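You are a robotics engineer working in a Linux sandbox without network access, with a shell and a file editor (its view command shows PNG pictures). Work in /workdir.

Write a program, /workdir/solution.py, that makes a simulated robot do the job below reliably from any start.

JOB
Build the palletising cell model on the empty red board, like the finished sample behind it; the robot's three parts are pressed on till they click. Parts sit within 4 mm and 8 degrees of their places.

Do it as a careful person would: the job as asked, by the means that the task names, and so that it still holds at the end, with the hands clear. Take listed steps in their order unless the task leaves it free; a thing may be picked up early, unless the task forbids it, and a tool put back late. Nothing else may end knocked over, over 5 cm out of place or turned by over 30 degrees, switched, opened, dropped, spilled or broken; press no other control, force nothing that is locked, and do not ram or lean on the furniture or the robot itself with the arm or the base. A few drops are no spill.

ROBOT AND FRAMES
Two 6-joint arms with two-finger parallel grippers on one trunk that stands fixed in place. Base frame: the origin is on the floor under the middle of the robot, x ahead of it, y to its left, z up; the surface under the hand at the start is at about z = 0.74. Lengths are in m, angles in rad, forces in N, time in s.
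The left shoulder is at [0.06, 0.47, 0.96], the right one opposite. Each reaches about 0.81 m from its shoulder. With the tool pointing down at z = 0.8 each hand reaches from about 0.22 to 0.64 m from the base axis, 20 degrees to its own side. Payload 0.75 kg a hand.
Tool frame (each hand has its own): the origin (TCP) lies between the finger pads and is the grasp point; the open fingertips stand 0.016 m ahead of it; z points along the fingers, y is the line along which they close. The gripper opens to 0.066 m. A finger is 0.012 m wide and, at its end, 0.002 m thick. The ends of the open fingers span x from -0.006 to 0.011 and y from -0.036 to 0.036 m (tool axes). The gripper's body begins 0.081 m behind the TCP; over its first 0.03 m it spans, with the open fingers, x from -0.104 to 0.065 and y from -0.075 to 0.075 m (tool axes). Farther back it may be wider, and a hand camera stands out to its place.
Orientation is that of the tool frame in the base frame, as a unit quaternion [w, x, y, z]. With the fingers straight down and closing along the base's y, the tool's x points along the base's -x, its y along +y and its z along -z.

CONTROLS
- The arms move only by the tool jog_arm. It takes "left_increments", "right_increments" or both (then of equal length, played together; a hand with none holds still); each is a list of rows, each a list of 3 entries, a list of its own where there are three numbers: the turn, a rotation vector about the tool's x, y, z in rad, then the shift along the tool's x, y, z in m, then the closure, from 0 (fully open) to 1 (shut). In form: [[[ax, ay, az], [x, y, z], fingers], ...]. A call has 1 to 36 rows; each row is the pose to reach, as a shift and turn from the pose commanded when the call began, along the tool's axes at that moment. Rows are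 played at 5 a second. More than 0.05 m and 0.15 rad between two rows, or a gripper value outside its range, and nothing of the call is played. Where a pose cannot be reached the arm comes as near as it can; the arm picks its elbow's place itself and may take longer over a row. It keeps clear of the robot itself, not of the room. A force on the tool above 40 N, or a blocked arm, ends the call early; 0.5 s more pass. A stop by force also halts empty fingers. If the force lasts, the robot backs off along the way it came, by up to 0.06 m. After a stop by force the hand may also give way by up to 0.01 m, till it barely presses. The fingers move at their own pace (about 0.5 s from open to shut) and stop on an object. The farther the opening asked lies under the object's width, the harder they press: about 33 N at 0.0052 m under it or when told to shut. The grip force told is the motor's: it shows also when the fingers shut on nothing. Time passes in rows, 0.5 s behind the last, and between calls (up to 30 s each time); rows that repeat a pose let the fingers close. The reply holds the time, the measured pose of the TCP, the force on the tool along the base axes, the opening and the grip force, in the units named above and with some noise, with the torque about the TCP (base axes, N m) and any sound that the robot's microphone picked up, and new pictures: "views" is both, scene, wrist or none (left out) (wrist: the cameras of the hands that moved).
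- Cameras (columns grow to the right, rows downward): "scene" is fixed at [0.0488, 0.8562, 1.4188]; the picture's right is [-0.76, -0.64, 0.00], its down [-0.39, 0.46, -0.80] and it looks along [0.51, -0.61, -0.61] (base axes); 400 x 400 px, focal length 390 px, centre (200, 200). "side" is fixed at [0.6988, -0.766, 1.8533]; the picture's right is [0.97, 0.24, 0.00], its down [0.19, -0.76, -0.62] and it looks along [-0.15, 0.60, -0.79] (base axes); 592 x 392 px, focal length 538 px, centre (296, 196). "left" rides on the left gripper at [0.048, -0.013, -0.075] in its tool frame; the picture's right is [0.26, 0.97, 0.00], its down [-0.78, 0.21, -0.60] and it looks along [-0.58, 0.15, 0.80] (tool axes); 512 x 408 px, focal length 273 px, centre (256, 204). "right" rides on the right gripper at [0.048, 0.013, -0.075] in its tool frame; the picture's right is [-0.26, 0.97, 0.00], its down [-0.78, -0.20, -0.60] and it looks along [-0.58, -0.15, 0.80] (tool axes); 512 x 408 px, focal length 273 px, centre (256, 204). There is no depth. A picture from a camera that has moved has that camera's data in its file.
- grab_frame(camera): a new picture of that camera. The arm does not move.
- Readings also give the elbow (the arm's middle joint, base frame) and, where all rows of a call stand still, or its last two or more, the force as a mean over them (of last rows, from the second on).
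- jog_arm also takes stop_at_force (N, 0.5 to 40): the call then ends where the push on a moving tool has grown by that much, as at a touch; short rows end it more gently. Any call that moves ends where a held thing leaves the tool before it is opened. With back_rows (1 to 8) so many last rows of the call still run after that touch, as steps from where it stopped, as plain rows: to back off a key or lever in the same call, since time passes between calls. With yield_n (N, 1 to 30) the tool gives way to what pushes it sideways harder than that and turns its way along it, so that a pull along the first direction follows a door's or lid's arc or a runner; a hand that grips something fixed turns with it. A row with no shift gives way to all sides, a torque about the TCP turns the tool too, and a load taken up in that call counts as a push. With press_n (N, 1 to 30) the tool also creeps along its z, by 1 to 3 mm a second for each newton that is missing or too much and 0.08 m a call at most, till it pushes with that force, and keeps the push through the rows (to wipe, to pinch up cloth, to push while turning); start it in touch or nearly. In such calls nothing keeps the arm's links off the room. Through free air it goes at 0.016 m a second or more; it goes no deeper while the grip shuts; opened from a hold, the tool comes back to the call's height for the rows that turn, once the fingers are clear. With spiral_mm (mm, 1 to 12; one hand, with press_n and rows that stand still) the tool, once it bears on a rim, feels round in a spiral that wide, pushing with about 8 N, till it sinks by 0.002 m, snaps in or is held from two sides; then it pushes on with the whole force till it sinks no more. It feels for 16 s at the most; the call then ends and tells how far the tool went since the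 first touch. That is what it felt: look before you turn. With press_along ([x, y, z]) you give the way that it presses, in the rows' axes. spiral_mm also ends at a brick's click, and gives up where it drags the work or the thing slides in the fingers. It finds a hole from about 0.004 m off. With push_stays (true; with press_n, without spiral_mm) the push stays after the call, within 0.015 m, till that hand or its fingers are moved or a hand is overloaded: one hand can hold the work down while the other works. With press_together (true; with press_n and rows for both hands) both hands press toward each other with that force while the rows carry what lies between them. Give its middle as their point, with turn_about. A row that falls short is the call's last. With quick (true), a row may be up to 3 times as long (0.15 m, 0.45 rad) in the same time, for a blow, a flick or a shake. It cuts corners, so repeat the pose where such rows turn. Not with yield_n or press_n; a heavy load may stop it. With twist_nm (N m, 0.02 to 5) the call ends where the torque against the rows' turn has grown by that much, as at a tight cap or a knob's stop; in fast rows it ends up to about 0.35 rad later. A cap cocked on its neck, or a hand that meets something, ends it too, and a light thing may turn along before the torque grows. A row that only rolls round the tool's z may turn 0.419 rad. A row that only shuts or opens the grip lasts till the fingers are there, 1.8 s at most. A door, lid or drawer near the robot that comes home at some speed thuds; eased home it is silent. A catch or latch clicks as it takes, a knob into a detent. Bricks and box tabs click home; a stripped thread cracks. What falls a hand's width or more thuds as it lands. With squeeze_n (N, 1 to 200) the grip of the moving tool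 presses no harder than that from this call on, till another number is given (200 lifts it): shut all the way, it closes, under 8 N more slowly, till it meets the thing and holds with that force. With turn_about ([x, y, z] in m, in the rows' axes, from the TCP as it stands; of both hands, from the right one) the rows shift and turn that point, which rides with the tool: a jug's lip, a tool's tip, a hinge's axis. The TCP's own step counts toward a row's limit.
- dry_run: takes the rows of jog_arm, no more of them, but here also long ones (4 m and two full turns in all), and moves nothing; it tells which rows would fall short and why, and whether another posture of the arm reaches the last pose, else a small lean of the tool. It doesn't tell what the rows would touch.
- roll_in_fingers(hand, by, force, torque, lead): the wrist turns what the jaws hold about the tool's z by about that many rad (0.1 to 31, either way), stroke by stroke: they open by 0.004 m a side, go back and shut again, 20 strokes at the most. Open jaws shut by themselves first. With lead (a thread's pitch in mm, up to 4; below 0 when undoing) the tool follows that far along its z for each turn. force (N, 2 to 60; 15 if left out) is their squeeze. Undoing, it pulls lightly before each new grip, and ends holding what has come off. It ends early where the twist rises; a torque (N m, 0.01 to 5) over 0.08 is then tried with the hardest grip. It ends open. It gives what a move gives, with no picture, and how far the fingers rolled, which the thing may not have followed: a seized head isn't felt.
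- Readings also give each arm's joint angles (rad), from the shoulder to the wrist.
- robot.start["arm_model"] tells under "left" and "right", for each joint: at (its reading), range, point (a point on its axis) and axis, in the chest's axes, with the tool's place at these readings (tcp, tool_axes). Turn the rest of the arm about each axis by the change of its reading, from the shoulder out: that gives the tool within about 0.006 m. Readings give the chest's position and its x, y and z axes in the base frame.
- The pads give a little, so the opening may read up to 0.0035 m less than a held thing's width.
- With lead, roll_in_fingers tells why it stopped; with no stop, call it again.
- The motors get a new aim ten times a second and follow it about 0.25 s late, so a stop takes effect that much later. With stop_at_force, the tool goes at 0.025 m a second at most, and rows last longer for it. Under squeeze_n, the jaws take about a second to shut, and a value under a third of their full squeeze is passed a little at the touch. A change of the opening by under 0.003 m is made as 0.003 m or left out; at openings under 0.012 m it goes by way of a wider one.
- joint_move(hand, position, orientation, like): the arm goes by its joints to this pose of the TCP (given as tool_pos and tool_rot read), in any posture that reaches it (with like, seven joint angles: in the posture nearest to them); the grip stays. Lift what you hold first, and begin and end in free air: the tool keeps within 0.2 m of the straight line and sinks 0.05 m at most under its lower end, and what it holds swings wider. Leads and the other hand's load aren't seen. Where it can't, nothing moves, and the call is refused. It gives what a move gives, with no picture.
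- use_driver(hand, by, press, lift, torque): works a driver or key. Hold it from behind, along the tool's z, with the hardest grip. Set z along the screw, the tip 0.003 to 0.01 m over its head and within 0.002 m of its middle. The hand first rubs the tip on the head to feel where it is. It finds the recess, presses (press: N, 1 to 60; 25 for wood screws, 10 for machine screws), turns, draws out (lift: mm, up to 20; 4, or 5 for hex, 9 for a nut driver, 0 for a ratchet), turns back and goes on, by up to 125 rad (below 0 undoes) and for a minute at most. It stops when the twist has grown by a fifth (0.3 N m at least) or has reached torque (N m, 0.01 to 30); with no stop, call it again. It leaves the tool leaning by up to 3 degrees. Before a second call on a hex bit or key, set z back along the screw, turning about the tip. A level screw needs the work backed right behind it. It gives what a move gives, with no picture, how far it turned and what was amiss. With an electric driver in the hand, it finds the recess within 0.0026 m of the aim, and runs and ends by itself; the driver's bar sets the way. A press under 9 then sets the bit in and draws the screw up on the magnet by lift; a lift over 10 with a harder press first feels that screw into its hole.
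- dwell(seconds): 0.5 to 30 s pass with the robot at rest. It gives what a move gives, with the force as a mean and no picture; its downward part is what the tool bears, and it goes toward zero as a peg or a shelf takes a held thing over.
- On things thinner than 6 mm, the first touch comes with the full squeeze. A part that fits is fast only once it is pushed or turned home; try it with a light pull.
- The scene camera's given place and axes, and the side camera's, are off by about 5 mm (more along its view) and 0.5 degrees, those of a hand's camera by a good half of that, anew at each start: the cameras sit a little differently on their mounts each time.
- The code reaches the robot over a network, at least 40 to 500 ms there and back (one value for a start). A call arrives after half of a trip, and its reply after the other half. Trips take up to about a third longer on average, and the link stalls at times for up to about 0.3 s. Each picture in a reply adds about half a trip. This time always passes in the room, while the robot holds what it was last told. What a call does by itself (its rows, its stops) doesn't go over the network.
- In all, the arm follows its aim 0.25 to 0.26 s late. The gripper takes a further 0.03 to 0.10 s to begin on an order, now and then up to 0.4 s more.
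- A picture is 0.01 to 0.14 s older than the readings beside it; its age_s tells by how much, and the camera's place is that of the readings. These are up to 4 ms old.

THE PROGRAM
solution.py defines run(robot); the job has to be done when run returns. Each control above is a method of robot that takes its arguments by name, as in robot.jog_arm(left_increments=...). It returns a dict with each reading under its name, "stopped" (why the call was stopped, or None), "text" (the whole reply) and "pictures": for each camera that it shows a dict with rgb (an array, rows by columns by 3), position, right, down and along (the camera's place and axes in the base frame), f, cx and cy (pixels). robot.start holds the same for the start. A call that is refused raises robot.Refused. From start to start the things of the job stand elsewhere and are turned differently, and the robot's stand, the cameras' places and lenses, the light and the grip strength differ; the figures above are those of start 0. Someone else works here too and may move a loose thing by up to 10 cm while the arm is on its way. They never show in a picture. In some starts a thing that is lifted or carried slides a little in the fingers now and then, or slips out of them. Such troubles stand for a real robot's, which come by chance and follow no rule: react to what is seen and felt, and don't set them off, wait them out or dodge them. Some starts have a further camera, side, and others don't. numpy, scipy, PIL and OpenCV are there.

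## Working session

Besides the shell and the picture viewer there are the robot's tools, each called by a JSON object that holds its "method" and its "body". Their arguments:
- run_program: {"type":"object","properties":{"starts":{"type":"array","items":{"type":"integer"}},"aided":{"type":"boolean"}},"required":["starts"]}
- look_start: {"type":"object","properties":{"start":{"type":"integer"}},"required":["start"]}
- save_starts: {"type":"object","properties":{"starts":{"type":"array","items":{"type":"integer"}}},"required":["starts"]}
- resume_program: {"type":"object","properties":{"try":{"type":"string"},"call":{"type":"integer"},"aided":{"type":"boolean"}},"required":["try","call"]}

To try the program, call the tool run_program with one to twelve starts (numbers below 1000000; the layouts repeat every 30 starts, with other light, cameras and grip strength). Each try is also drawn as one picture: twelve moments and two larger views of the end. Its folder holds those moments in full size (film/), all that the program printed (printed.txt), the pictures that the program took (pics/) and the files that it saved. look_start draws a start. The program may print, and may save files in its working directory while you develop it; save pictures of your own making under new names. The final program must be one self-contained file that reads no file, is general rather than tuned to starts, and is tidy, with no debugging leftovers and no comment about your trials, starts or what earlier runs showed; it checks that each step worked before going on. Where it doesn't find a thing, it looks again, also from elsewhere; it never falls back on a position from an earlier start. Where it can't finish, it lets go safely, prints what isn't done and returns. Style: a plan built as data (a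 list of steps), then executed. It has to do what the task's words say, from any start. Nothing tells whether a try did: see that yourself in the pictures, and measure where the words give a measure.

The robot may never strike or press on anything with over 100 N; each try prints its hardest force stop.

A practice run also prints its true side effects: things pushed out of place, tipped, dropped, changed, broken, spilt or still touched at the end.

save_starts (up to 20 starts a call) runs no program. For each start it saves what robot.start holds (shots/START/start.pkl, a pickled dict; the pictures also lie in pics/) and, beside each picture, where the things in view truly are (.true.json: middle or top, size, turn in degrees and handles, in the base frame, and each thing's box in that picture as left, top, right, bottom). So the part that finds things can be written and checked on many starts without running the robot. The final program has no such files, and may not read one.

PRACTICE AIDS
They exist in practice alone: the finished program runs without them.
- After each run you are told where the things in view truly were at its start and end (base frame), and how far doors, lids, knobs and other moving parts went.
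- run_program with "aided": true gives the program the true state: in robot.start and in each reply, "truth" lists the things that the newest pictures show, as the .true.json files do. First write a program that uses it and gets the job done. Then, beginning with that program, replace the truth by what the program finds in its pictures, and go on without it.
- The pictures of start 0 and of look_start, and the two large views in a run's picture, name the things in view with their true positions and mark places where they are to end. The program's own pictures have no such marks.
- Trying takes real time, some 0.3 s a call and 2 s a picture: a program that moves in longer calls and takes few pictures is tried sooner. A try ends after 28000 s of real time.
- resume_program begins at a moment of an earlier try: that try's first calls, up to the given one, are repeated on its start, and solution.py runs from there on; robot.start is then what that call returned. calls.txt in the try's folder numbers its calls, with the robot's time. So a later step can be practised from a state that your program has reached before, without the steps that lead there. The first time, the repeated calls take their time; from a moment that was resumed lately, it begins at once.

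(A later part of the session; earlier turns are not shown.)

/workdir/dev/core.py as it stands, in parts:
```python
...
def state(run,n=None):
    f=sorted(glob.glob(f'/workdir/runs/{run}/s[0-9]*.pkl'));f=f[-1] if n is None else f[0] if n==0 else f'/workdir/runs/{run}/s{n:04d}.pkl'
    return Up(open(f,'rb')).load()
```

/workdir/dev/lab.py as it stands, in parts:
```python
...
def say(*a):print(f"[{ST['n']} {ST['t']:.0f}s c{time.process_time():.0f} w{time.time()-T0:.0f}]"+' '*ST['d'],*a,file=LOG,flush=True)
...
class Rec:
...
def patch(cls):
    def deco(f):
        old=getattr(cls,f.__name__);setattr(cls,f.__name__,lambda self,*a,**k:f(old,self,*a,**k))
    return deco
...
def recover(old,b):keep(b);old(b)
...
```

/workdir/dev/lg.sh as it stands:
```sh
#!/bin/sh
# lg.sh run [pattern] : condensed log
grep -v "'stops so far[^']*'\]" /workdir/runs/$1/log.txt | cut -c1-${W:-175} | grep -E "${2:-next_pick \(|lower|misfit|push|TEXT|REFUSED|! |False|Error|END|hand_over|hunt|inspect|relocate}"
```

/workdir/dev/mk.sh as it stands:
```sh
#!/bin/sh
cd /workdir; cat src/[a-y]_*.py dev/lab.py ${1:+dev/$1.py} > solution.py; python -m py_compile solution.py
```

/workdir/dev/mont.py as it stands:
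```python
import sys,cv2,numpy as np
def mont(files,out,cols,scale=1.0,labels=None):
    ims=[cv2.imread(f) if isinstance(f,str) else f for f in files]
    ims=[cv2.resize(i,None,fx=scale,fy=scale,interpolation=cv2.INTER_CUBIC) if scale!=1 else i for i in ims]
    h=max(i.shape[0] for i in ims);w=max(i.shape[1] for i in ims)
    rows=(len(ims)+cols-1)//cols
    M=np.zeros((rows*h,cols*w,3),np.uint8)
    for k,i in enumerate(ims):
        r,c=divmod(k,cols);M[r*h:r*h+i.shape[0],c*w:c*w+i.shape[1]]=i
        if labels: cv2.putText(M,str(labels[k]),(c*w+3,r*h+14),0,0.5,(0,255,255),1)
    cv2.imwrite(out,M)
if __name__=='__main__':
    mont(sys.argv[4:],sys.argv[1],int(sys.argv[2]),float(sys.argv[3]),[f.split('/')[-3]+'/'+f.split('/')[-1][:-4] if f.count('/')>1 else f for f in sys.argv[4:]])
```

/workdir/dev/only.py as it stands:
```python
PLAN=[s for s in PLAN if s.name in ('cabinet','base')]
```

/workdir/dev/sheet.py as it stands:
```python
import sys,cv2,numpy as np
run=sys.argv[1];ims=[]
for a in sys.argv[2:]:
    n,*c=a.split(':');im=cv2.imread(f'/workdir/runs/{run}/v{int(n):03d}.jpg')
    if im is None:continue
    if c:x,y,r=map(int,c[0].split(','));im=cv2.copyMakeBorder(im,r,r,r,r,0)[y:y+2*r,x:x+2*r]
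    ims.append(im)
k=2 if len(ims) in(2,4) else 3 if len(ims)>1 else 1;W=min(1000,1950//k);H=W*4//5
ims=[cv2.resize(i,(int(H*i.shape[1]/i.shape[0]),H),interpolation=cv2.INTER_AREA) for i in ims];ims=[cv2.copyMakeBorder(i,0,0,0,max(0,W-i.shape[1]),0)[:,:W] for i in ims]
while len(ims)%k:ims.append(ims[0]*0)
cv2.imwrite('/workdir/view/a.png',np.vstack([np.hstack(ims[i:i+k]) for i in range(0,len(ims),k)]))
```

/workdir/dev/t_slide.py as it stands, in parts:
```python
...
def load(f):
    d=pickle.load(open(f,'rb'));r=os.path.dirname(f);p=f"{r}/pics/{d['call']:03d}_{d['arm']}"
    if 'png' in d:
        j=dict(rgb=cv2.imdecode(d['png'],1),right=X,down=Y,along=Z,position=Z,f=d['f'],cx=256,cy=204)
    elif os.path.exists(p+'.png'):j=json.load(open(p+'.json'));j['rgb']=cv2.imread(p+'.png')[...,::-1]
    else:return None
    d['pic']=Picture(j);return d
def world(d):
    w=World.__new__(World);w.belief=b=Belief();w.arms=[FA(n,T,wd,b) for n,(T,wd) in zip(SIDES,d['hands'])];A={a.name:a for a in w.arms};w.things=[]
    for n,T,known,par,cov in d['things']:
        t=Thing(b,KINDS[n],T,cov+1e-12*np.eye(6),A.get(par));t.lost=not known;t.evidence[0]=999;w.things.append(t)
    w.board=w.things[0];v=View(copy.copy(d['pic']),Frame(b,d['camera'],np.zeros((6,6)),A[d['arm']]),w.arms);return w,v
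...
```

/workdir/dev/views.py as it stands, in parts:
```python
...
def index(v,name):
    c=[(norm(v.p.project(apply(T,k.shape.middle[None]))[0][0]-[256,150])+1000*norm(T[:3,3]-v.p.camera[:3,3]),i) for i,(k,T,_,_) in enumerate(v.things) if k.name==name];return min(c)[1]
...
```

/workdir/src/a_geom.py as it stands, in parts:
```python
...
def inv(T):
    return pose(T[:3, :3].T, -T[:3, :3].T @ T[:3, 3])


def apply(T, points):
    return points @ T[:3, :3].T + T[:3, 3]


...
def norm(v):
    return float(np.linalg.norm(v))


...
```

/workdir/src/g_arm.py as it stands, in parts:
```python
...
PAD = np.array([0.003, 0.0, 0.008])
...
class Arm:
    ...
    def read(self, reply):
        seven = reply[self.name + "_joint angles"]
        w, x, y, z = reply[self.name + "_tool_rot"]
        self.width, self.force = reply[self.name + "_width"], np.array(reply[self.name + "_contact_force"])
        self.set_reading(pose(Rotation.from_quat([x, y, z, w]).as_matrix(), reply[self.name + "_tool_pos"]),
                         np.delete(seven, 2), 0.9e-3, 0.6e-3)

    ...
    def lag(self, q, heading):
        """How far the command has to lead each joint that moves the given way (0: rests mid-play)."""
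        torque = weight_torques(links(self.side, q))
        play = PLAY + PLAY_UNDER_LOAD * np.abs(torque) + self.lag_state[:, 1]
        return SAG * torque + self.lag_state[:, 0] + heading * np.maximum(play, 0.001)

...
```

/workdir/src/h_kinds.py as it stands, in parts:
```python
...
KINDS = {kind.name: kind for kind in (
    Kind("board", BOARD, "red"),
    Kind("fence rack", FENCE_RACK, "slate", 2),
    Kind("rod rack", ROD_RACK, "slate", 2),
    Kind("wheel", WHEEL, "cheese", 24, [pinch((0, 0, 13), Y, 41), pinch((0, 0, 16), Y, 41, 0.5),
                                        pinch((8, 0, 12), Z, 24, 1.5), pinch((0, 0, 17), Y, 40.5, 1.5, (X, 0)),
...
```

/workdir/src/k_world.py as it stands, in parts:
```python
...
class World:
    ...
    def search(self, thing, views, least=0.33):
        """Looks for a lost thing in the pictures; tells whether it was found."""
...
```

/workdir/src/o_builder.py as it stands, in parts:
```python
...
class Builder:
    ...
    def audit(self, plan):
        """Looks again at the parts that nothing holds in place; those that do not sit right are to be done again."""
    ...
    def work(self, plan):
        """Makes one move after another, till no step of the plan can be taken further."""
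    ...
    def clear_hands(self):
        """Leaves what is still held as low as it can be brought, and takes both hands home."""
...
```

View /workdir/view/a.png

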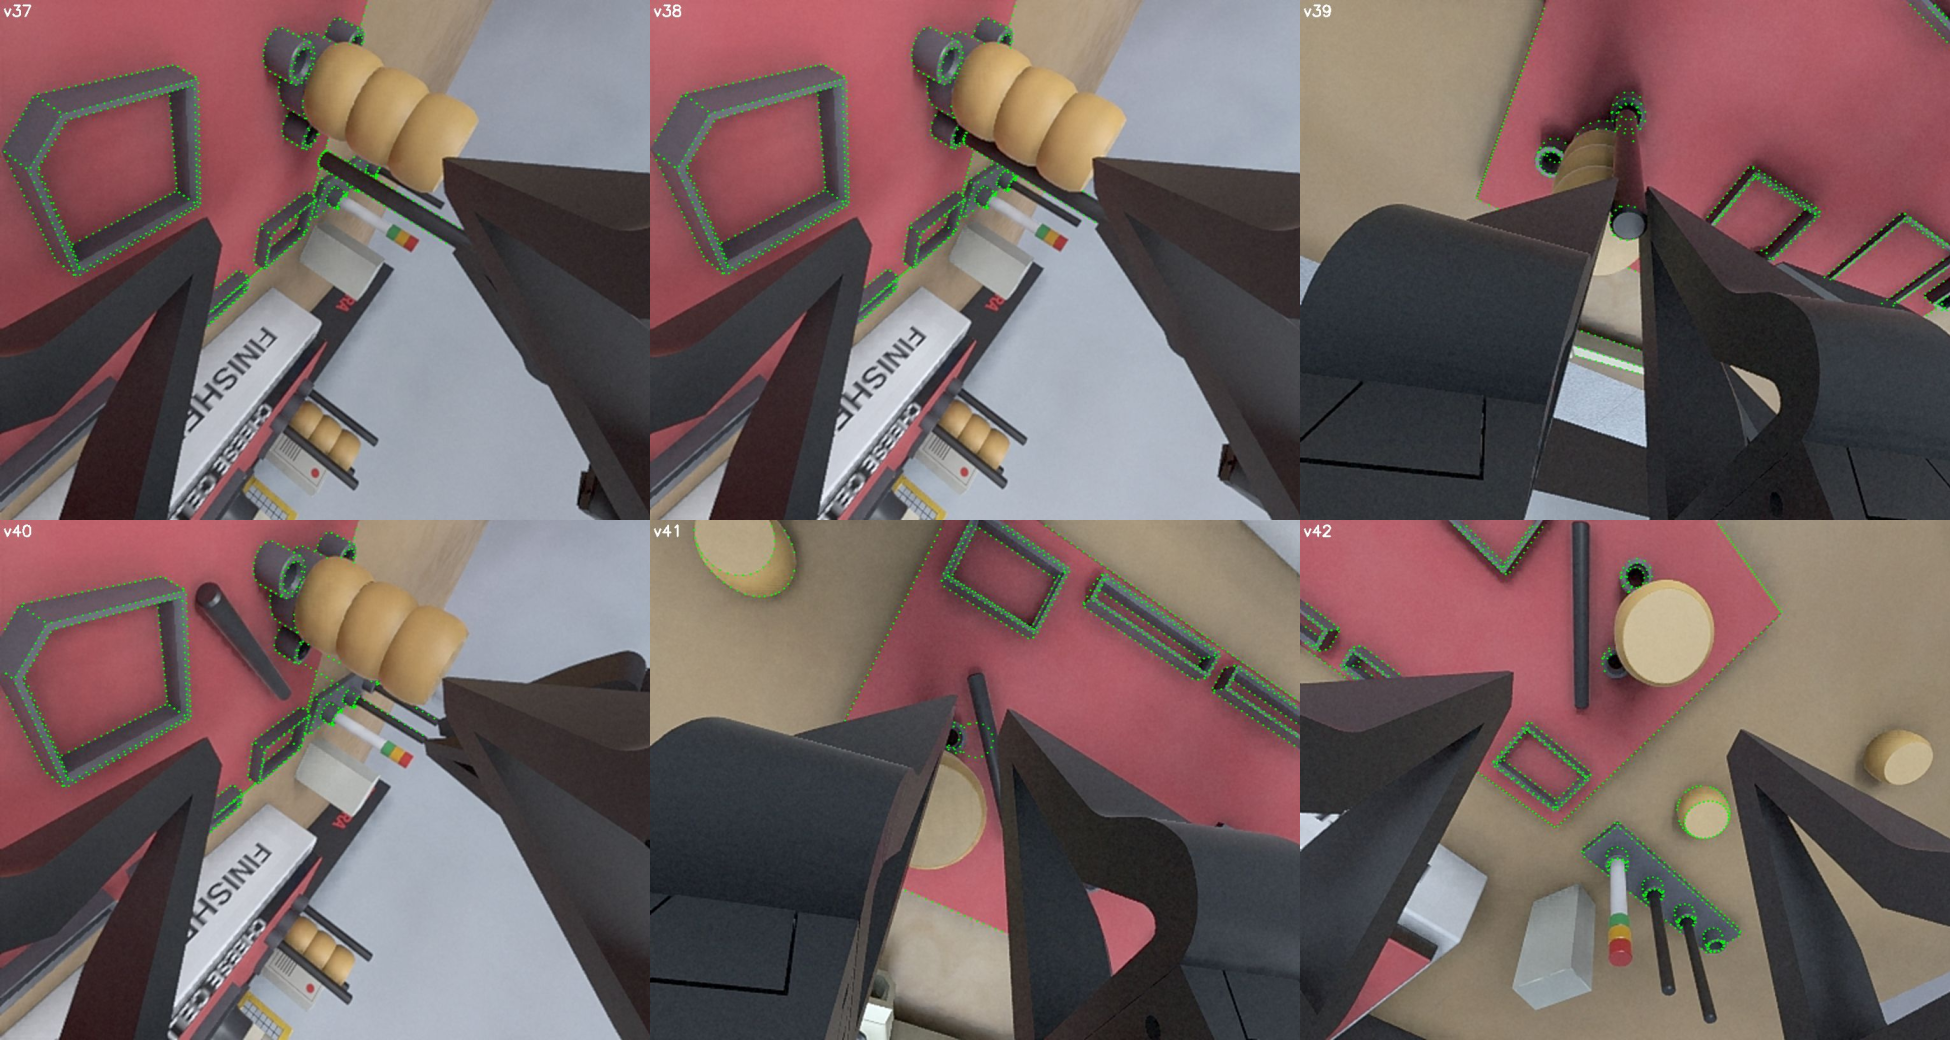

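```bash
cd /workdir; cat src/k_world.py
```

```text
# ---------------------------------------------------------------- the things on the table, as seen

TABLE_X, TABLE_Y = (0.22, 0.95), (-0.72, 0.74)
ON_THE_LEVEL = spread([0.15 * DEG, 0.15 * DEG, 20 * DEG], [0.05, 0.05, 0.2 * MM])
AS_IT_LIES = spread([2 * DEG, 2 * DEG, 20 * DEG], [0.05, 0.05, 1 * MM])
AS_IT_FELL = spread([8 * DEG, 8 * DEG, 20 * DEG], [0.05, 0.05, 4 * MM])
LEAST_SHARE, FAIR_SHARE, SURE_SHARE = 0.55, 0.7, 0.93
FEW_EDGES, SURE_WAY = 60, 40
Find = namedtuple("Find", "quality thing view cov match")


class Thing(Frame):
    def __init__(self, belief, kind, T=np.eye(4), cov=ON_THE_LEVEL, parent=None):
        super().__init__(belief, T, cov, parent)
        self.kind, self.lost, self.fallen, self.disturbed = kind, parent is None, False, False
        self.evidence, self.hunted, self.or_else = np.zeros(len(kind.look_alikes)), False, []

    @property
    def held(self):
        return isinstance(self.parent, Arm)

    @property
    def middle(self):
        return apply(self.pose, self.kind.shape.middle)

    def freedom(self):
        """The axes (the last is the normal) and the pivot of the plane in which it slides: the pads' or the level."""
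        if self.held:
            return self.parent.pose[:3, [2, 0, 1]], apply(self.parent.pose, PAD)
        return np.eye(3), self.middle

    def leeway(self, turn, shift):
        axes, pivot = self.freedom()
        return spread([0, 0, turn], [shift, shift, 0], axes, pivot - self.pose[:3, 3])

    def disturb(self, turn, shift):
        """It may have slid: by about that much, and now and then by far more."""
        self.loosen(self.leeway(turn, shift))
        self.disturbed = True

    def slid(self, far):
        """Poses to which it may have slid, and the slack round each. Between the pads it may have sagged a long way."""
        (axes, pivot), T = self.freedom(), self.pose
        a, b, normal = axes.T
        turn, shift = (8 * DEG, 5 * MM) if self.held else (min(6 * DEG, 8 * MM / self.kind.shape.radius), 6 * MM)
        slides = [(0, 0 * Z), (1, 0 * Z), (-1, 0 * Z), (0, a), (0, -a), (0, b), (0, -b)]
        if self.held:
            down = unit(normal[2] * normal - Z)
            slides += [(turns, down * shifts) for turns in (0, 2, -2, 4, -4)[:5 if far else 1] for shifts in (0, 2, 4, 6, 8)
                       if turns or shifts]
        poses = [shifted(turned_about(T, pivot, turns * turn * normal), shift * way) for turns, way in slides]
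        if self.held:
            pads = apply(self.parent.pose, PAD + np.outer([-0.01, 0, 0.008], Z))
            poses = poses[:7] + [U for U in poses[7:] if self.kind.shape.distance(apply(inv(U), pads), 0.01).min() < 0.004]
        return poses, self.leeway(turn, shift) + spread(0.3 * DEG, 0.3 * MM)

    @property
    def known(self):
        return not self.lost and getattr(self.parent, "known", True)

    @property
    def way_known(self):
        """Whether it is sure which way round it lies."""
        return len(self.evidence) == 1 or self.evidence[0] > self.evidence[1:].max() + SURE_WAY

    def turn_right_way(self):
        """Takes it to lie the way round that the pictures bear out best."""
        best = self.evidence.argmax()
        self.turn(self.kind.look_alikes[best])
        self.evidence = np.roll(self.evidence, -best)


class View(Frame):
    """A picture, with the pose that its camera had and the hands that may show in it."""

    def __init__(self, picture, camera, arms):
        super().__init__(camera.belief, camera.pose, np.zeros((6, 6)), camera)
        self.attach(None)
        self.picture, self.arm, self.shown = picture, camera.parent, []
        picture.camera = self.local
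        self.hands = [(shape, inv(self.local) @ arm.pose) for arm in arms
                      for shape in (fingers(round(arm.width / MM)), BODY)[:1 if arm is self.arm else 2]]

    def correct(self, change):
        super().correct(change)
        self.picture.camera = self.local

    def hands_shown(self):
        return [(shape, self.local @ T) for shape, T in self.hands]

    def sees(self, point, scene):
        """Whether the picture shows that point of the table well, with nothing before it."""
        pixel, depth = self.picture.project(point[None])
        return (0.02 < depth[0] < 0.55 and self.picture.inside(pixel, 60)[0]
                and self.picture.cast(pixel, scene + self.hands_shown())[0][0] > depth[0] - 0.04)

    def shows(self, thing, share):
        """Whether more than that share of the thing lies within the picture."""
        pixels, depth = self.picture.project(apply(thing.pose, thing.kind.shape.corners))
        return ((depth > 0.02) & self.picture.inside(pixels)).mean() > share


def in_the_way(picture, shape, T, scene):
    """Those of the scene that may lie before or behind the shape in the picture."""
    def cone(shape, T):
        to = apply(T, shape.middle) - picture.camera[:3, 3]
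        return unit(to), math.asin(shape.radius / norm(to)) if shape.radius < norm(to) else math.pi

    way, width = cone(shape, T)
    cones = [cone(*other) for other in scene]
    return [other for other, (w, a) in zip(scene, cones) if math.acos(min(1, w @ way)) < a + width + 0.1]


class World:
    """Takes pictures, finds the things in them and keeps their poses in step with what is seen."""

    def __init__(self, robot):
        self.belief, self.views, self.cameras = Belief(), [], {}
        self.arms = [Arm(robot, name, self.belief) for name in SIDES]
        self.things = [Thing(self.belief, KINDS[name]) for name in LOOSE]
        self.board = self.things[0]
        in_slot = spread([0.5 * DEG, 0.5 * DEG, 0.5 * DEG], [0.5 * MM, 0.5 * MM, 0.4 * MM])
        self.things += [Thing(self.belief, KINDS[name], slot, in_slot, rack)
                        for rack in self.things for name, slot in RACKS.get(rack.kind.name, ())]

    def mount_camera(self, arm, pictures):
        mount = find_mount(arm.side, pictures)
        self.cameras[arm] = Frame(self.belief, arm.pose @ mount, spread(0.15 * DEG, 0.3 * MM), arm)

    def look(self, arm):
        self.views.append(View(arm.look(), self.cameras[arm], self.arms))
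        if len(self.views) > 10:
            self.belief.remove(self.views.pop(0))
        return self.views[-1]

    def other(self, arm):
        return self.arms[arm is self.arms[0]]

    def carried(self, arm):
        """Points on the fingers and on what they hold, in the tool's frame."""
        return np.vstack([finger_points(arm.width)] + [apply(thing.local, thing.kind.load) for thing in self.riders(arm)])

    def relief(self, but=(), more=()):
        return Relief(self.scene([*but, *(thing for thing in self.things if thing.held)]) + list(more))

    def scene(self, but=()):
        return [(thing.kind.shape, thing.pose) for thing in self.things if thing.known and thing not in but]

    def riders(self, thing):
        return [other for other in self.things if other.parent is thing and not other.lost]

    def slopes_in(self, view, thing):
        return thing.slopes() - slopes_at(view, thing.pose[:3, 3])

    def around(self, thing, view):
        return in_the_way(view.picture, thing.kind.shape, thing.pose, self.scene([thing]) + view.hands_shown())

    def match(self, thing, view, T, slack=spread(0.2 * DEG, 0.3 * MM)):
        """Fits the thing to the picture from the pose T, within what is known and the slack."""
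        shape, cov = thing.kind.shape, 2 * self.belief.doubt(self.slopes_in(view, thing)) + slack
        distance = max(norm(apply(T, shape.middle) - view.pose[:3, 3]), shape.radius)
        tilt = cov[0, 0] + cov[1, 1] + (0 if thing.kind.round else cov[2, 2])
        blur = math.sqrt(np.trace(cov[3:, 3:]) + tilt * shape.radius ** 2) * view.picture.f / distance
        around = self.around(thing, view)
        matches = [fit(view.picture, shape, T, cov, around, reach) for reach in (3, 6, 12, 24)
                   if reach == 3 or 1.2 * blur < reach <= max(5 * blur, 6) or reach == 24 < blur]
        return max(matches, key=lambda m: m.share - 0.005 * (lambda t: t @ np.linalg.solve(cov, t))(twist_between(T, m.pose)))

    def learn(self, thing, view, match):
        thing.move_to(match.prior)
        view.shown.append(thing)
        self.belief.learn(self.slopes_in(view, thing), match.info, match.pull)
        if len(thing.evidence) > 1:
            around, slack = self.around(thing, view), spread(0.3 * DEG, 0.3 * MM)
            thing.evidence += [merit(fit(view.picture, thing.kind.shape, thing.pose @ turn, slack, around, 3))
                               for turn in thing.kind.look_alikes]

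    def sight(self, thing, view, may_slide=False):
        """Learns from the picture where the thing is. True: seen; False: not where it should be; None: hidden."""
        if not (thing.known and view.shows(thing, 0.1)):
            return None
        if thing in view.shown:
            return True
        match = max((self.match(thing, view, T) for T in (thing.pose, *thing.or_else)), key=lambda m: m.share)
        end_on = thing.parent is view.arm and match.count < FEW_EDGES
        if match.count < 15 or end_on and match.share <= LEAST_SHARE:
            return None
        if may_slide and not end_on and match.share < (SURE_SHARE if thing.disturbed else FAIR_SHARE):
            poses, slack = thing.slid(match.share < LEAST_SHARE)
            slid = max((self.match(thing, view, T, slack) for T in poses), key=merit)
            if slid.share > max(match.share + 0.05, LEAST_SHARE + 0.07) and merit(slid) > merit(match) + 12 + 0.1 * match.count:
                thing.loosen(slack)
                match = slid
        if match.share > LEAST_SHARE:
            self.learn(thing, view, match)
            thing.disturbed, thing.or_else = thing.disturbed and end_on, []
        return match.share > LEAST_SHARE

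    def lose(self, thing, fallen=False):
        thing.attach(None)
        thing.lost, thing.fallen = True, thing.fallen or fallen

    def whole(self, thing):
        """The thing's shape with all that rides on it."""
        riders = [piece for rider in self.riders(thing) for piece in moved(rider.kind.pieces, rider.local)]
        return Shape(thing.kind.pieces + riders) if riders else thing.kind.shape

    def leads(self, view, thing, shape):
        """Patches in the picture that may be this thing, with a measure of how promising they are."""
        picture, found = view.picture, []
        backdrop = Backdrop(picture, self.scene() + view.hands_shown())
        paint = PAINT["yellow"] if PAINT["yellow"] in shape.paint and shape.radius < 0.15 else thing.kind.paint
        for patch in backdrop.blobs(paint):
            place = picture.on_level(patch.mean(0)[None], TABLE_Z + 0.01)[0]
            scale = norm(place - picture.camera[:3, 3]) / picture.f
            area = len(patch) * scale ** 2 / shape.radius ** 2
            margin = shape.radius + shape.high.max()
            if (0.04 < area < 6 and scale < 0.003 and TABLE_X[0] - 0.03 < place[0] < TABLE_X[1] + margin
                    and TABLE_Y[0] < place[1] < TABLE_Y[1]):
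                rim = cv2.dilate(cv2.fillPoly(np.zeros_like(backdrop.paints), [cv2.convexHull(patch)], 1), np.ones((11, 11)))
                cut = (rim * backdrop.covered).any() or not picture.inside(patch, 3).all()
                found.append((min(area, 0.8) / scale * (0.4 if cut else 1), patch))
        return found

    def examine(self, view, thing, shape, patch):
        """The best fit of the lost thing to a patch of the picture."""
        picture, kind = view.picture, thing.kind
        pixel, others = patch.mean(0)[None], self.scene() + view.hands_shown()
        on_deck = self.board.known and (np.abs(apply(inv(self.board.pose), picture.on_level(
            pixel, TABLE_Z + 0.025))[0, :2]) < self.board.kind.shape.high[0, :2]).all()
        level = TABLE_Z + (DECK * MM if on_deck else 0)
        rests = kind.rests[not (kind.steady or on_deck):] if thing.fallen else kind.first_rests
        guesses = []
        for rest in rests:
            upright = rest[2, 2] > 0.9
            for yaw in range(0, (1 if kind.round else 360 // len(kind.spins)) if upright and shape is kind.shape else 360, 10):
                T = pose(rot_z(yaw * DEG), level * Z) @ rest
                middle = apply(T, shape.middle)
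                guesses.append(shifted(T, picture.on_level(pixel, middle[2])[0] - middle))
        size = shape.radius * picture.f / norm(apply(guesses[0], shape.middle) - picture.camera[:3, 3])
        shrink = 4 if size > 110 else 2 if size > 45 else 1
        backdrop = Backdrop(picture, others, shrink)
        reach = max(0.6 * size, np.abs(patch - pixel).max() - 0.5 * size)
        tried, best = [], Find(0, thing, view, None, None)
        scored = backdrop.slide(shape, guesses, int(reach / shrink) + 2)
        for score, _, T in scored:
            if len(tried) == 3 or score < 0.75 * scored[0][0] or score <= 0:
                break
            if any(norm(twist_between(T, U)[:3]) < 25 * DEG for U in tried):
                continue
            tried += [T]
            T = backdrop.slide(shape, [T @ pose(rot(T[2, :3] * a * DEG)) for a in (-4, 0, 4)], 6)[0][2]
            cov = AS_IT_FELL if thing.fallen else ON_THE_LEVEL if T[2, 2] > 0.999 else AS_IT_LIES
            seen = cov + self.belief.doubt(slopes_at(view, T[:3, 3]))
            match = fit(picture, shape, T, seen, in_the_way(picture, shape, T, others), 24 if shrink > 2 else 12)
            colours = (backdrop.slide(shape, [match.pose], 1) + [(0, 0)])[0][1]
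            quality = match.share * math.sqrt(max(colours, 0)) * match.count / (match.count + 3)
            if quality > best.quality and self.has_room(thing, shape, match.pose):
                best = Find(quality, thing, view, cov, match)
        return best

    def has_room(self, thing, shape, T):
        """Whether the thing would lie on the table there, and not inside another."""
        x, y, _ = apply(T, shape.middle)
        points = apply(T, (shape.low + shape.high) / 2)
        return (TABLE_X[0] < x < TABLE_X[1] and TABLE_Y[0] < y < TABLE_Y[1]
                and not any((other.distance(apply(inv(U), points), 0.01) < -0.004).mean() > 0.3 for other, U in self.scene()))

    def accept(self, find, views):
        thing = find.thing
        thing.put(find.match.prior, find.cov)
        thing.lost, thing.evidence[:] = False, 0
        self.learn(thing, find.view, find.match)
        for view in views:
            if view is not find.view:
                self.sight(thing, view)
        thing.turn_right_way()

    def search(self, thing, views, least=0.33):
        """Looks for a lost thing in the pictures; tells whether it was found."""
        shape, finds = self.whole(thing), []
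        leads = [(promise, view, patch) for view in views for promise, patch in self.leads(view, thing, shape)]
        for _, view, patch in sorted(leads, key=lambda lead: -lead[0])[:8]:
            finds.append(self.examine(view, thing, shape, patch))
            if finds[-1].quality > 0.68:
                break
        best = max(finds, key=lambda find: find.quality, default=None)
        if best and best.quality > least:
            self.accept(best, views)
        return not thing.lost
```

```bash
cd /workdir; python - <<'E'
import re,glob
# large jumps of held things
for f in sorted(glob.glob('runs/026*/log.txt')):
    for l in open(f):
        m=re.search(r'v(\d+) ([lr]) ([a-z ]+) (True|False) (\S+) n(\d+) \[(.*?)\]',l)
        if m and m[3] not in('board','rod rack','fence rack'):
            v=[float(x) for x in m[7].split()]
            if max(map(abs,v[:2]))>4 or max(map(abs,v[3:]))>5 or m[4]=='False':print(f[14:-8],l.strip()[l.index(']')+1:].strip()[:90])
E
```

```text
103 v85 l base False 0.54/0.57 n118 [0. 0. 0. 0. 0. 0.] [-377.8 -395.9 -427.1]
103 v86 l base True 0.76/0.75 n94 [-0.6 -0.1  0.2  0.5 -0.6 -6.2] [-390.4 -420.5 -443.1]
103 v95 r beacon True 0.97/0.97 n107 [-0.3 -0.2  0.2  0.3  1.  -5.3]
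110 v38 r wheel True 0.85/0.85 n98 [ 0.3  0.5 -0.  -1.4  2.4 -5.4]
110 v55 l post True 0.54/0.82 n95 [-2.6  0.2  0.  -0.1 -7.4  4.8]
110 v56 r post True 0.76 n15 [-2.4  0.3 -0.4  0.2 -1.3 -5.4]
110 v93 l post False 0.54/0.54 n60 [0. 0. 0. 0. 0. 0.]
110 v127 l base False 0.52/0.58 n79 [0. 0. 0. 0. 0. 0.] [-417.6 -436.9 -454.4]
110 v128 l base True 0.71/0.79 n51 [-0.9 -0.2 -0.4 -0.7 -1.3 -5.9] [-411.3 -435.4 -445.8]
110 v149 r upper arm False 0.00 n207 [0. 0. 0. 0. 0. 0.]
110 v155 r upper arm False 0.00 n162 [0. 0. 0. 0. 0. 0.]
110 v155 r upper arm False 0.02/0.15 n171 [0. 0. 0. 0. 0. 0.]
112 v30 l cabinet False 0.48 n77 [0. 0. 0. 0. 0. 0.] [-8.1]
112 v30 l cabinet False 0.47/0.51 n78 [0. 0. 0. 0. 0. 0.] [-8.1]
112 v78 r pallet True 0.42/1.00 n223 [ 0.  -0.  -0.1  0.1 -0.2 -6.1]
112 v86 r pallet True 0.71/0.86 n54 [-0.1  0.2  0.1 -9.1 -0.1  3. ]
112 v87 l pallet True 0.87 n207 [-0.2 -0.1 -0.2  6.8 -0.6 -1.8]
112 v94 r pallet True 0.75/0.85 n48 [-0.9 -0.8 -1.  -6.1  0.4  1.4]
112 v123 l base False 0.47/0.49 n86 [0. 0. 0. 0. 0. 0.] [-427.  -431.4 -225.2]
112 v163 l fence False 0.48/0.50 n154 [0. 0. 0. 0. 0. 0.]
112 v166 l fence False 0.49/0.51 n173 [0. 0. 0. 0. 0. 0.]
112 v173 l upper arm True 0.75/0.75 n246 [-3.3  0.1  0.4 -0.1 -5.4 -4.1]
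112 v174 l base False 0.49/0.56 n69 [0. 0. 0. 0. 0. 0.] [-427.  -431.4 -225.2]
115 v39 l post False 0.40/0.52 n60 [0. 0. 0. 0. 0. 0.]
115 v42 l post True 0.93 n38 [ 1.5  2.7 -0.2 -5.3  3.4  0.5]
116 v15 l cabinet False 0.24 n242 [0. 0. 0. 0. 0. 0.] [-28.9]
116 v19 l cabinet False 0.24 n241 [0. 0. 0. 0. 0. 0.] [-28.9]
116 v19 l cabinet False 0.24 n241 [0. 0. 0. 0. 0. 0.] [-28.9]
116 v22 l cabinet False 0.30 n257 [0. 0. 0. 0. 0. 0.] [-28.9]
116 v27 l cabinet False 0.26 n248 [0. 0. 0. 0. 0. 0.] [-28.9]
116 v28 l cabinet False 0.24 n239 [0. 0. 0. 0. 0. 0.] [-28.9]
116 v34 l cabinet False 0.42 n141 [0. 0. 0. 0. 0. 0.] [-28.9]
116 v37 l cabinet False 0.34 n138 [0. 0. 0. 0. 0. 0.] [-28.9]
116 v39 l cabinet False 0.38 n211 [0. 0. 0. 0. 0. 0.] [-28.9]
116 v92 l cabinet False 0.14 n176 [0. 0. 0. 0. 0. 0.] [-28.9]
116 v93 l cabinet False 0.14 n173 [0. 0. 0. 0. 0. 0.] [-28.9]
116 v93 l base True 0.90/0.90 n91 [-0.6  0.5 -0.1 -0.8 -0.4 -6.4] [-462.5 -497.2 -467.5]
118 v127 l fence True 0.88/0.88 n247 [-0.1 -0.3 -0.  -0.1 -0.5 -7.8]
90 v9 l wheel False 0.54 n40 [0. 0. 0. 0. 0. 0.]
90 v85 l wheel True 0.71/0.74 n96 [ 0.  -0.2  1.  11.2  2.4  0.7]
90 v108 l beacon False 0.52/0.86 n73 [0. 0. 0. 0. 0. 0.]
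90 v158 l base False 0.34/0.55 n73 [0. 0. 0. 0. 0. 0.] [-700.2 -698.6 -946.3]
90 v171 l wheel True 0.81/0.81 n87 [ 0.  -0.1  0.3  7.7  1.4  0.3]
92 v67 l pallet True 0.80/0.83 n49 [-4.4 -1.7  1.8  2.   1.   1.8]
94 v72 l pallet False 0.39/0.59 n165 [0. 0. 0. 0. 0. 0.]
94 v73 l pallet True 0.70/0.79 n145 [-3.3  0.6  0.3  5.1  7.5 -0.2]
94 v74 l pallet False 0.41/0.82 n77 [0. 0. 0. 0. 0. 0.]
94 v75 l pallet False 0.49/0.53 n85 [0. 0. 0. 0. 0. 0.]
94 v77 r pallet True 0.69/0.99 n150 [ -0.1  -0.2  -0.3  -3.3 -10.2  -3.3]
94 v81 l pallet True 0.91/0.95 n126 [ 0.4 -0.4  0.  -1.4  4.6  5.1]
94 v111 r fence True 0.71 n122 [ 2.5  3.9 -0.8 -6.5  2.8 -6.4]
94 v112 r fence True 0.73/0.92 n118 [-7.4  0.7  0.4 -1.2 -8.1 -6.1]
97 v26 l cabinet False 0.46 n48 [0. 0. 0. 0. 0. 0.] [8.5]
97 v26 l cabinet False 0.46 n48 [0. 0. 0. 0. 0. 0.] [8.5]
97 v29 l cabinet False 0.27 n78 [0. 0. 0. 0. 0. 0.] [8.5]
97 v34 l post True 0.39/0.85 n64 [ -7.6  24.2   0.1 -43.3 -14.2   4.6]
97 v35 r post True 0.10/0.87 n19 [  8.  -24.7  -0.1  43.9  14.5  -2.9]
97 v39 l post True 0.41/0.90 n61 [ -9.4  28.9  -0.2 -50.6 -16.5   4.5]
97 v40 r post False 0.39/0.47 n34 [0. 0. 0. 0. 0. 0.]
97 v41 l post False 0.39/0.34 n30 [0. 0. 0. 0. 0. 0.]
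97 v43 l post False 0.29/0.33 n26 [0. 0. 0. 0. 0. 0.]
97 v47 l post True 0.83/0.99 n73 [-0.6  0.  -0.   8.7  8.9 -0.4]
97 v69 l pallet False 0.51/0.55 n86 [0. 0. 0. 0. 0. 0.]
97 v73 r post True 0.99 n139 [ 6.2  6.7  0.1 -0.5  0.1 -1.2]
97 v128 l cabinet False 0.40/0.40 n465 [0. 0. 0. 0. 0. 0.] [-7.2]
97 v133 l cabinet True 0.39/0.92 n244 [  2.5  -1.2   0.    5.2   9.7 -41.3] [-198.9]
98 v23 l wheel False 0.03/0.10 n110 [0. 0. 0. 0. 0. 0.]
98 v40 l post False 0.22/0.34 n54 [0. 0. 0. 0. 0. 0.]
98 v70 l pallet False 0.52/0.52 n102 [0. 0. 0. 0. 0. 0.]
98 v158 l wheel True 0.26/0.70 n67 [-0.4  0.1  0.6  3.4  6.4 -0.2]
98 v164 l wheel False 0.28/0.31 n60 [0. 0. 0. 0. 0. 0.]
98 v165 r wheel False 0.12/0.46 n29 [0. 0. 0. 0. 0. 0.]
98 v166 r wheel False 0.28/0.40 n23 [0. 0. 0. 0. 0. 0.]
98 v186 l wheel False 0.15/0.19 n39 [0. 0. 0. 0. 0. 0.]
98 v186 l wheel False 0.15 n39 [0. 0. 0. 0. 0. 0.]
98 v187 l wheel False 0.13/0.35 n42 [0. 0. 0. 0. 0. 0.]
98 v187 l wheel False 0.13 n42 [0. 0. 0. 0. 0. 0.]
98 v188 l wheel False 0.19/0.49 n43 [0. 0. 0. 0. 0. 0.]
98 v188 l wheel False 0.19 n43 [0. 0. 0. 0. 0. 0.]
98 v212 l wheel False 0.14/0.30 n78 [0. 0. 0. 0. 0. 0.]
98 v213 r wheel False 0.11/0.12 n64 [0. 0. 0. 0. 0. 0.]
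98 v214 r wheel False 0.14/0.19 n71 [0. 0. 0. 0. 0. 0.]
```

```bash
cd /workdir; W=160 sh dev/lg.sh 026_start116 "cabinet" | grep -v " way " | cut -c1-150 | awk 'NR<=2 || NR>=13' | head -48; python dev/sheet.py 026_start116 15 92 106 109 111 116
```

```text
[24 49s c20 w132] search cabinet True [0.78] cabinet@[601.1 -69.5 783. ] 8
[55 122s c30 w205] v15 l cabinet False 0.24 n242 [0. 0. 0. 0. 0. 0.] [-28.9]
[472 885s c88 w918]  v98 l cabinet True 0.98 n48 [-0.   0.   0.4 -0.3  0.1 -0.1] [-28.9]
[488 910s c91 w941]  v101 r cabinet True 0.89 n109 [ 0.   0.   0.2 -0.9  0.6 -0.1] [88.3]
[526 984s c99 w1019] < next_pick ('cabinet', 'cabinet@[599.5 -69.1 782.8]', np.float64(3.7), 'Put')
[526 984s c99 w1019] > inspect cabinet@[599.5 -69.1 782.8]
[536 1001s c100 w1031]  v107 l cabinet True 0.75 n197 [-0.  -0.2  0.1  0.2 -0.5  0.6] [130.5]
[536 1001s c100 w1031] ! inspect Trouble('the cabinet does not lie as it seemed to')
[536 1001s c100 w1032] < next_pick ('cabinet', 'cabinet@[599.4 -69.3 782.9]', np.float64(3.6), 'Put')
[536 1001s c100 w1032] > pick cabinet@[599.4 -69.3 782.9] right pad[ 0.  0. 72.] z[ 0.5  0.  -0.9] w32 c0.9
[541 1025s c101 w1045]  v108 r cabinet True 0.97 n117 [ 0.1  0.1 -0.  -0.3 -0.3 -0.6] [-130.5]
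[544 1029s c101 w1049]  v109 r cabinet True 0.93 n184 [ 0.1  0.1  0.  -0.2 -0.1 -0.7] [-130.5]
[551 1042s c102 w1056] < next_pick ('cabinet', 'cabinet@[599.2 -69.3 782.8]', np.float64(4.8), 'Put')
[551 1042s c102 w1056] > pick cabinet@[599.2 -69.3 782.8] right pad[ 0.  0. 72.] z[ 0.5  0.  -0.9] w32 c2.1
[554 1045s c102 w1059]  v110 r cabinet True 0.97 n118 [-0.   0.1  0.2 -0.2 -0.3 -0.4] [-130.5]
[560 1054s c103 w1065]  v111 r cabinet True 0.93 n185 [ 0.   0.1 -0.  -0.2  0.  -0.6] [-130.5]
[569 1069s c103 w1077]  v112 r cabinet True 0.89 n193 [-0.1  1.3 -0.1 -2.  -0.1 -0.6] [-130.5]
[569 1069s c104 w1077] > put cabinet@[597.2 -67.6 830.3]
[573 1082s c105 w1090]  v113 r cabinet True 0.90/0.91 n197 [ 1.  -0.1  0.   0.1  1.4  0.4] [-130.5]
[577 1089s c106 w1098]  v114 r cabinet True 0.92 n196 [ 0.2 -0.1  0.   0.1  0.2  0.1] [-130.5]
[587 1106s c106 w1115]  lower cabinet sunk -0.2/0 doubt 1.93 from [ 0.2 -1.1  0.1] to [ 1.3 -0.4  0.2] turn [-0.   0.2 -0.3] tilt 30
[587 1106s c106 w1115]  > ease cabinet@[466.2  44.4 799.4]
[593 1116s c106 w1122] < next_pick ('cabinet', 'cabinet@[466.2  44.5 799.4]', np.float64(0.2), 'Put')
[593 1116s c106 w1122] > pick cabinet@[466.2  44.5 799.4] left pad[ 0.  0. 72.] z[-0.2  0.  -1. ] w32 c0.1
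[598 1136s c107 w1134]  v115 l cabinet True 0.94/0.94 n139 [-0.5 -0.1  0.8  1.1  0.6 -0.5] [-130.5]
[604 1145s c108 w1140]  v116 l cabinet True 0.95 n200 [0.  0.1 0.  0.1 0.1 0.2] [-130.5]
[611 1158s c108 w1147] < next_pick ('cabinet', 'cabinet@[467.4  45.4 799.1]', np.float64(0.5), 'Put')
[611 1158s c108 w1147] > pick cabinet@[467.4  45.4 799.1] left pad[14.  0. 45.] z[ 0.  0. -1.] w32 c0.5
[614 1162s c109 w1151]  v117 l cabinet True 0.96 n177 [-0.  -0.   0.  -0.2  0.   0. ] [-130.5]
[620 1172s c110 w1158]  v118 l cabinet True 0.96 n277 [ 0.   0.1 -0.   0.3  0.1  0. ] [-130.5]
[627 1184s c111 w1169]  v119 l cabinet True 0.96 n260 [-0.  -0.2  0.   0.1 -0.7  0.1] [-130.5]
[627 1184s c111 w1169] > put cabinet@[467.3  45.8 844.1]
[631 1194s c112 w1179]  v120 l cabinet True 0.95 n264 [ 0. -0.  0.  0.  0. -0.] [-130.5]
[638 1205s c112 w1189]  v121 l cabinet True 0.95 n244 [ 0.  0. -0. -0.  0.  0.] [-130.5]
[641 1216s c113 w1198]  v122 r cabinet True 0.97 n226 [ 0.  -0.1 -0.1 -0.1  0.1  0.4] [-273.2]
[648 1230s c113 w1214]  lower cabinet sunk 8.4/10 doubt 0.46 from [-0.7 -0.1 14.6] to [-0.4  0.5  1.6] turn [-0.  0.  0.] tilt 0
[648 1230s c113 w1214]  > ease cabinet@[513.5 157.3 800.5]
[651 1232s c115 w1220]  v123 r cabinet True 0.97/0.97 n182 [-0.1 -0.  -0.4  0.  -0.9 -2.1] [-400.1]
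[652 1232s c116 w1222]  v124 l cabinet True 0.96 n253 [ 0.2 -0.   0.3  0.1  0.1  0.3] [-400.1]
[652 1232s c116 w1222]  holds cabinet True [ 0.1  0.2 -0.1 -0.4 -0.1  0.1]
[936 1870s c169 w1822]  v170 l cabinet True 0.99 n134 [ 0.   0.1 -0.1 -0.2 -0.  -0. ] [-473.1]
[938 1878s c171 w1827]  holds cabinet True [ 0.   0.  -0.1 -0.2 -0.  -0. ]
```

View /workdir/view/a.png

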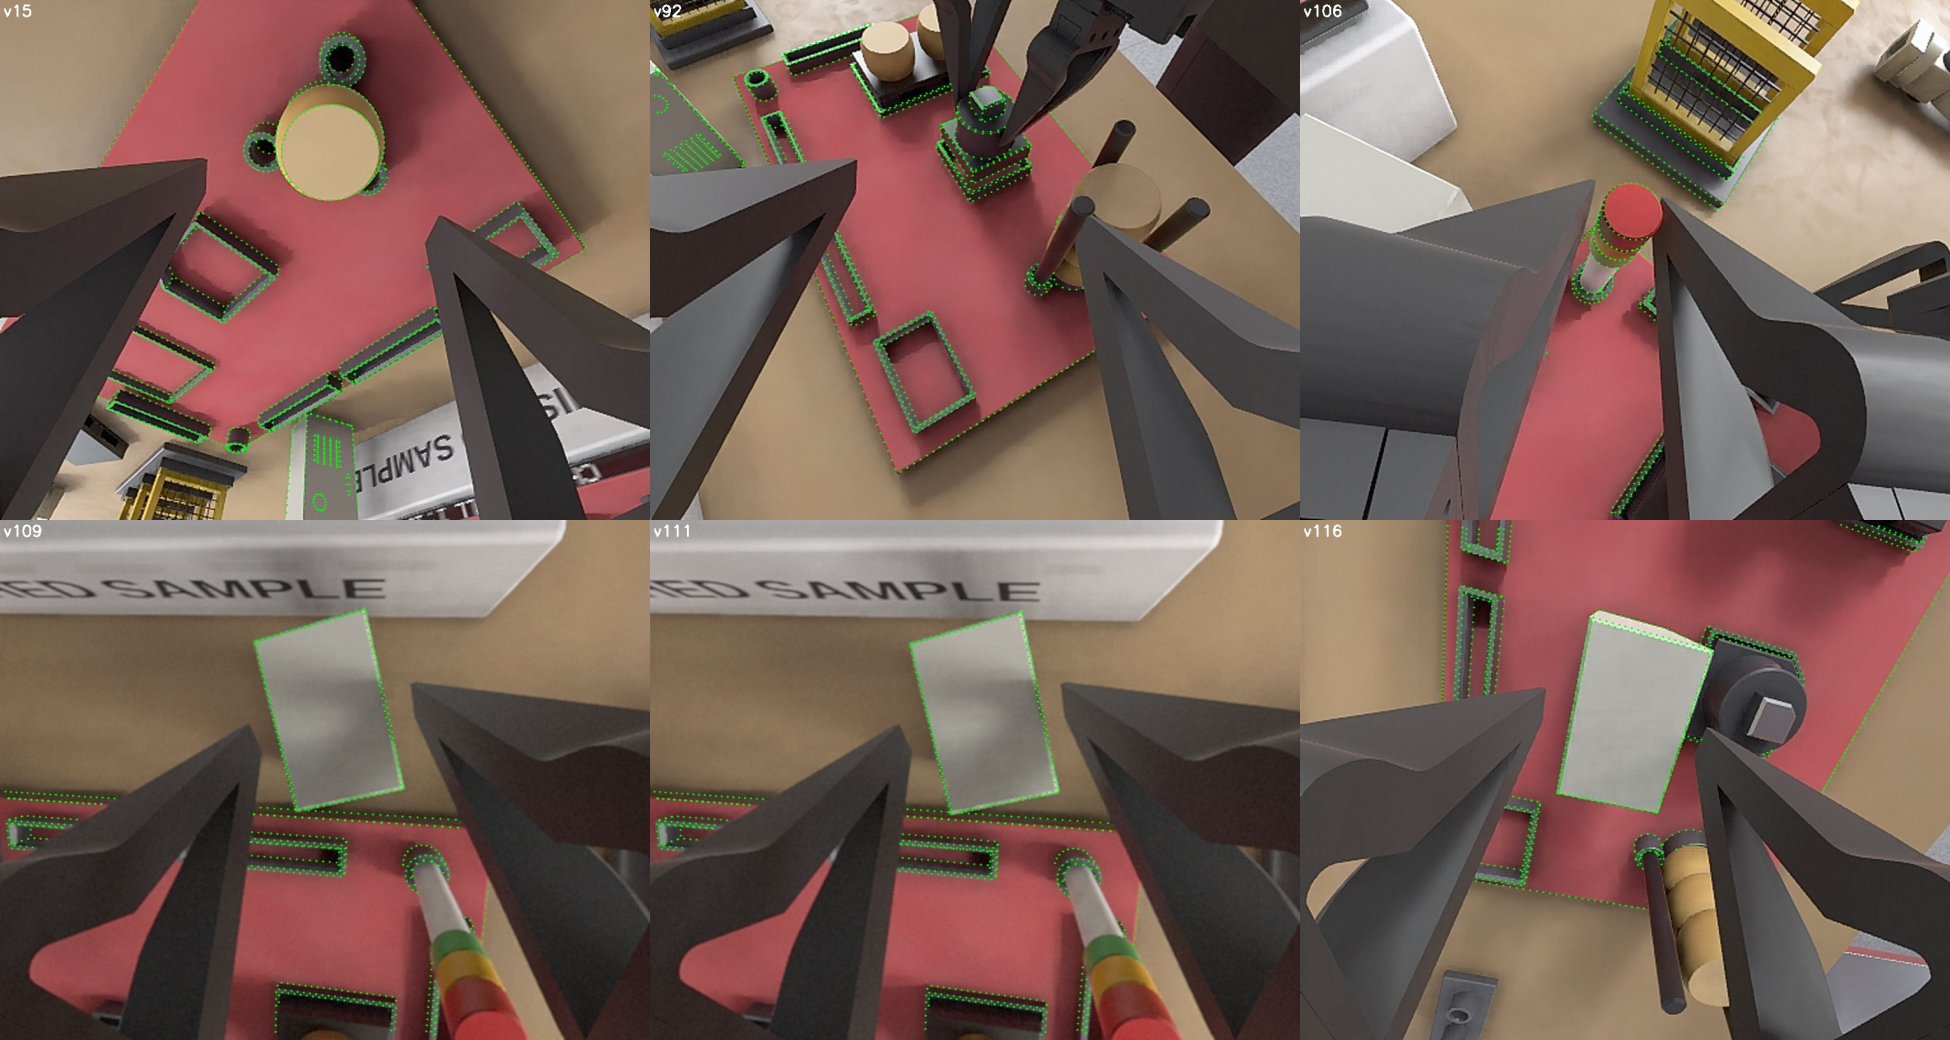

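```bash
cd /workdir; export OMP_NUM_THREADS=1; ls runs/026_start116/s*.pkl; sed -n 540,552p runs/026_start116/calls.txt | tr '\n' ';'; cat > /tmp/t2.py <<'E'
exec(open('/workdir/dev/core.py').read())
for n,i in((550,1),(610,0)):
    b=state('026_start116',n);w=b.world;a=w.arms[i];t=[t for t in w.things if t.kind.name=='cabinet'][0]
    print(a.name,'q',a.q,'aim-q',(a.aim-a.q)*1000,'lag0',a.lag(a.q,0)*1000,'\nlagstate',a.lag_state.T*1000,'force',a.force,a.adrift,'w',a.width)
    print('pad in cab',apply(inv(t.pose)@a.pose,PAD)*1000,'mishap',[apply(inv(t.pose)@m,PAD)*1000 for m in a.mishaps])
E
python /tmp/t2.py
```

```text
runs/026_start116/s0024.pkl
runs/026_start116/s0280.pkl
runs/026_start116/s0536.pkl
runs/026_start116/s0550.pkl
runs/026_start116/s0610.pkl
runs/026_start116/s0942.pkl
540 1024.6 s jog_arm;541 1024.7 s grab_frame;542 1026.7 s jog_arm;543 1029.0 s jog_arm;544 1029.1 s grab_frame;545 1031.6 s jog_arm;546 1033.2 s jog_arm;547 1034.7 s jog_arm;548 1036.3 s jog_arm;549 1037.9 s jog_arm;550 1039.8 s jog_arm;551 1041.8 s jog_arm;552 1043.7 s jog_arm;right q [ 0.7   0.98  0.79 -0.29  0.88 -2.6 ] aim-q [ -0.29 -28.71  -1.54   2.97  -5.28  -4.36] lag0 [ -0.65 -30.22 -10.51  -2.26   0.13  -0.08] 
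lagstate [[-0.65  0.49 -5.36 -0.49  2.15 -0.07]
 [-1.31  2.42 -2.98 -2.36 -1.15 -3.16]] force [-11.4 -10.2  -0.8] False w 0.0456
pad in cab [ -1.65  -0.34 101.61] mishap [array([-187.  ,   49.66,   28.38]), array([ 0.23, -0.  , 72.09])]
left q [0.76 0.87 0.9  0.1  1.23 2.32] aim-q [  4.48 -56.46  13.09  -3.98  -4.68   3.29] lag0 [  2.13 -53.59  17.6   -2.57  -9.41   2.61] 
lagstate [[  2.13 -24.67  22.41  -2.72  -9.12   2.66]
 [  1.63   1.22 -10.15  -1.16  -4.46  -0.15]] force [ 4.7 -3.9 -1.8] False w 0.0458
pad in cab [ 4.04  0.42 86.96] mishap [array([-1.16,  1.22, 72.25])]
```

```bash
cd /workdir; ls dev | tr '\n' ' '; cat dev/only.py; W=160 sh dev/lg.sh 026_start116 "move_joints|TEXT|REFUSED" | cut -c1-120 | head -40; cat >> dev/lab.py <<'E'
@patch(Arm)
def glide(old,a,T,*r):
    S=a.pose;old(a,T,*r);m=(apply(a.pose,PAD)-apply(T,PAD))*1000
    if norm(m)>3 and (len(r)<2 or r[1]) or ST.get('all'):say('MISS',a.name[0],m,'of',(apply(T,PAD)-apply(S,PAD))*1000,'F',a.force,'lag',a.lag_state[:3].T.ravel()*1000)
E
cat > dev/res.py <<'E'
class Up(pickle.Unpickler):
    def persistent_load(s,p):return globals()[p[1]] if p[0]=='g' else KINDS[p[1]] if p[0]=='k' else None
def run(robot):
    import json
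    R,N,NAMES,ALL=json.load(open('/workdir/dev/res.json'))
    b=Up(open(f'/workdir/runs/{R}/s{N:04d}.pkl','rb')).load();rec=Rec(robot);ST.update(n=N,surveyed=1,all=ALL,v=500)
    for a in b.world.arms:a.robot=rec
    for v in b.world.views:v.n=0;v.tried=[]
    try:
        b.recover();plan=[s for s in PLAN if not NAMES or s.name in NAMES or s.name in b.placed]
        b.work(plan)
        if not NAMES:b.audit(plan)
        b.clear_hands();print('placed',len(b.placed))
    except Exception:say(traceback.format_exc());print('CRASH',traceback.format_exc()[-200:])
E
echo '["026_start116",536,["cabinet"],1]' > dev/res.json; sh dev/mk.sh res
```

```text
ana_band.py ba.py board.pkl board2.pkl board3.pkl cal1.pkl cal1.py cal2.py cal3.py cams.pkl colour.py core.py ed.py exp1.py exp2.py exp3.py exp4.py exp5.py exp6.py exp7.py exp8.py exp9.py explib.py fit_base.py fit_board.py fit_board2.py fit_board4.py fit_finger.py fit_fore.py fit_fore2.py fit_rest.py fit_sample.py fit_upper.py fore.pkl fore2.pkl kin.py lab.py lay_30.pkl lay_32.pkl lay_33.pkl lay_35.pkl lay_36.pkl lay_41.pkl lay_44.pkl lay_46.pkl lay_52.pkl lay_54.pkl lay_59.pkl lay_61.pkl lay_64.pkl lay_67.pkl lay_68.pkl lay_69.pkl lay_70.pkl lay_72.pkl lay_73.pkl lay_75.pkl lay_77.pkl lay_78.pkl lay_79.pkl lay_80.pkl lay_81.pkl lay_83.pkl lay_85.pkl lay_86.pkl lay_87.pkl lay_88.pkl lg.sh logs.py ls_true.py mk.sh mont.py only.py ortho.py parts0.py refit.py replay.py sheet.py sights.py stats.py surveyonly.py t_find.py t_gamma.py t_paint.py t_plan.py t_slide.py top.py truth.py upper.pkl views.py PLAN=[s for s in PLAN if s.name in ('cabinet','base')]
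[236 439s c58 w495]  > move_joints
[263 483s c63 w543]  > move_joints
[280 509s c64 w570]  TEXT jog_arm ['stopped in row 8 (right hand): the held thing left the tool; the commanded pose is n
[282 513s c64 w572]   > move_joints
[447 831s c86 w874]   TEXT jog_arm ['heard: snap']
[475 891s c90 w925]  > move_joints
[482 902s c91 w934]  > move_joints
[504 948s c95 w985]  > move_joints
[528 990s c99 w1023]  > move_joints
[874 1726s c159 w1713]   TEXT jog_arm ['heard: snap']
[925 1842s c167 w1803]   TEXT jog_arm ['heard: snap']
```

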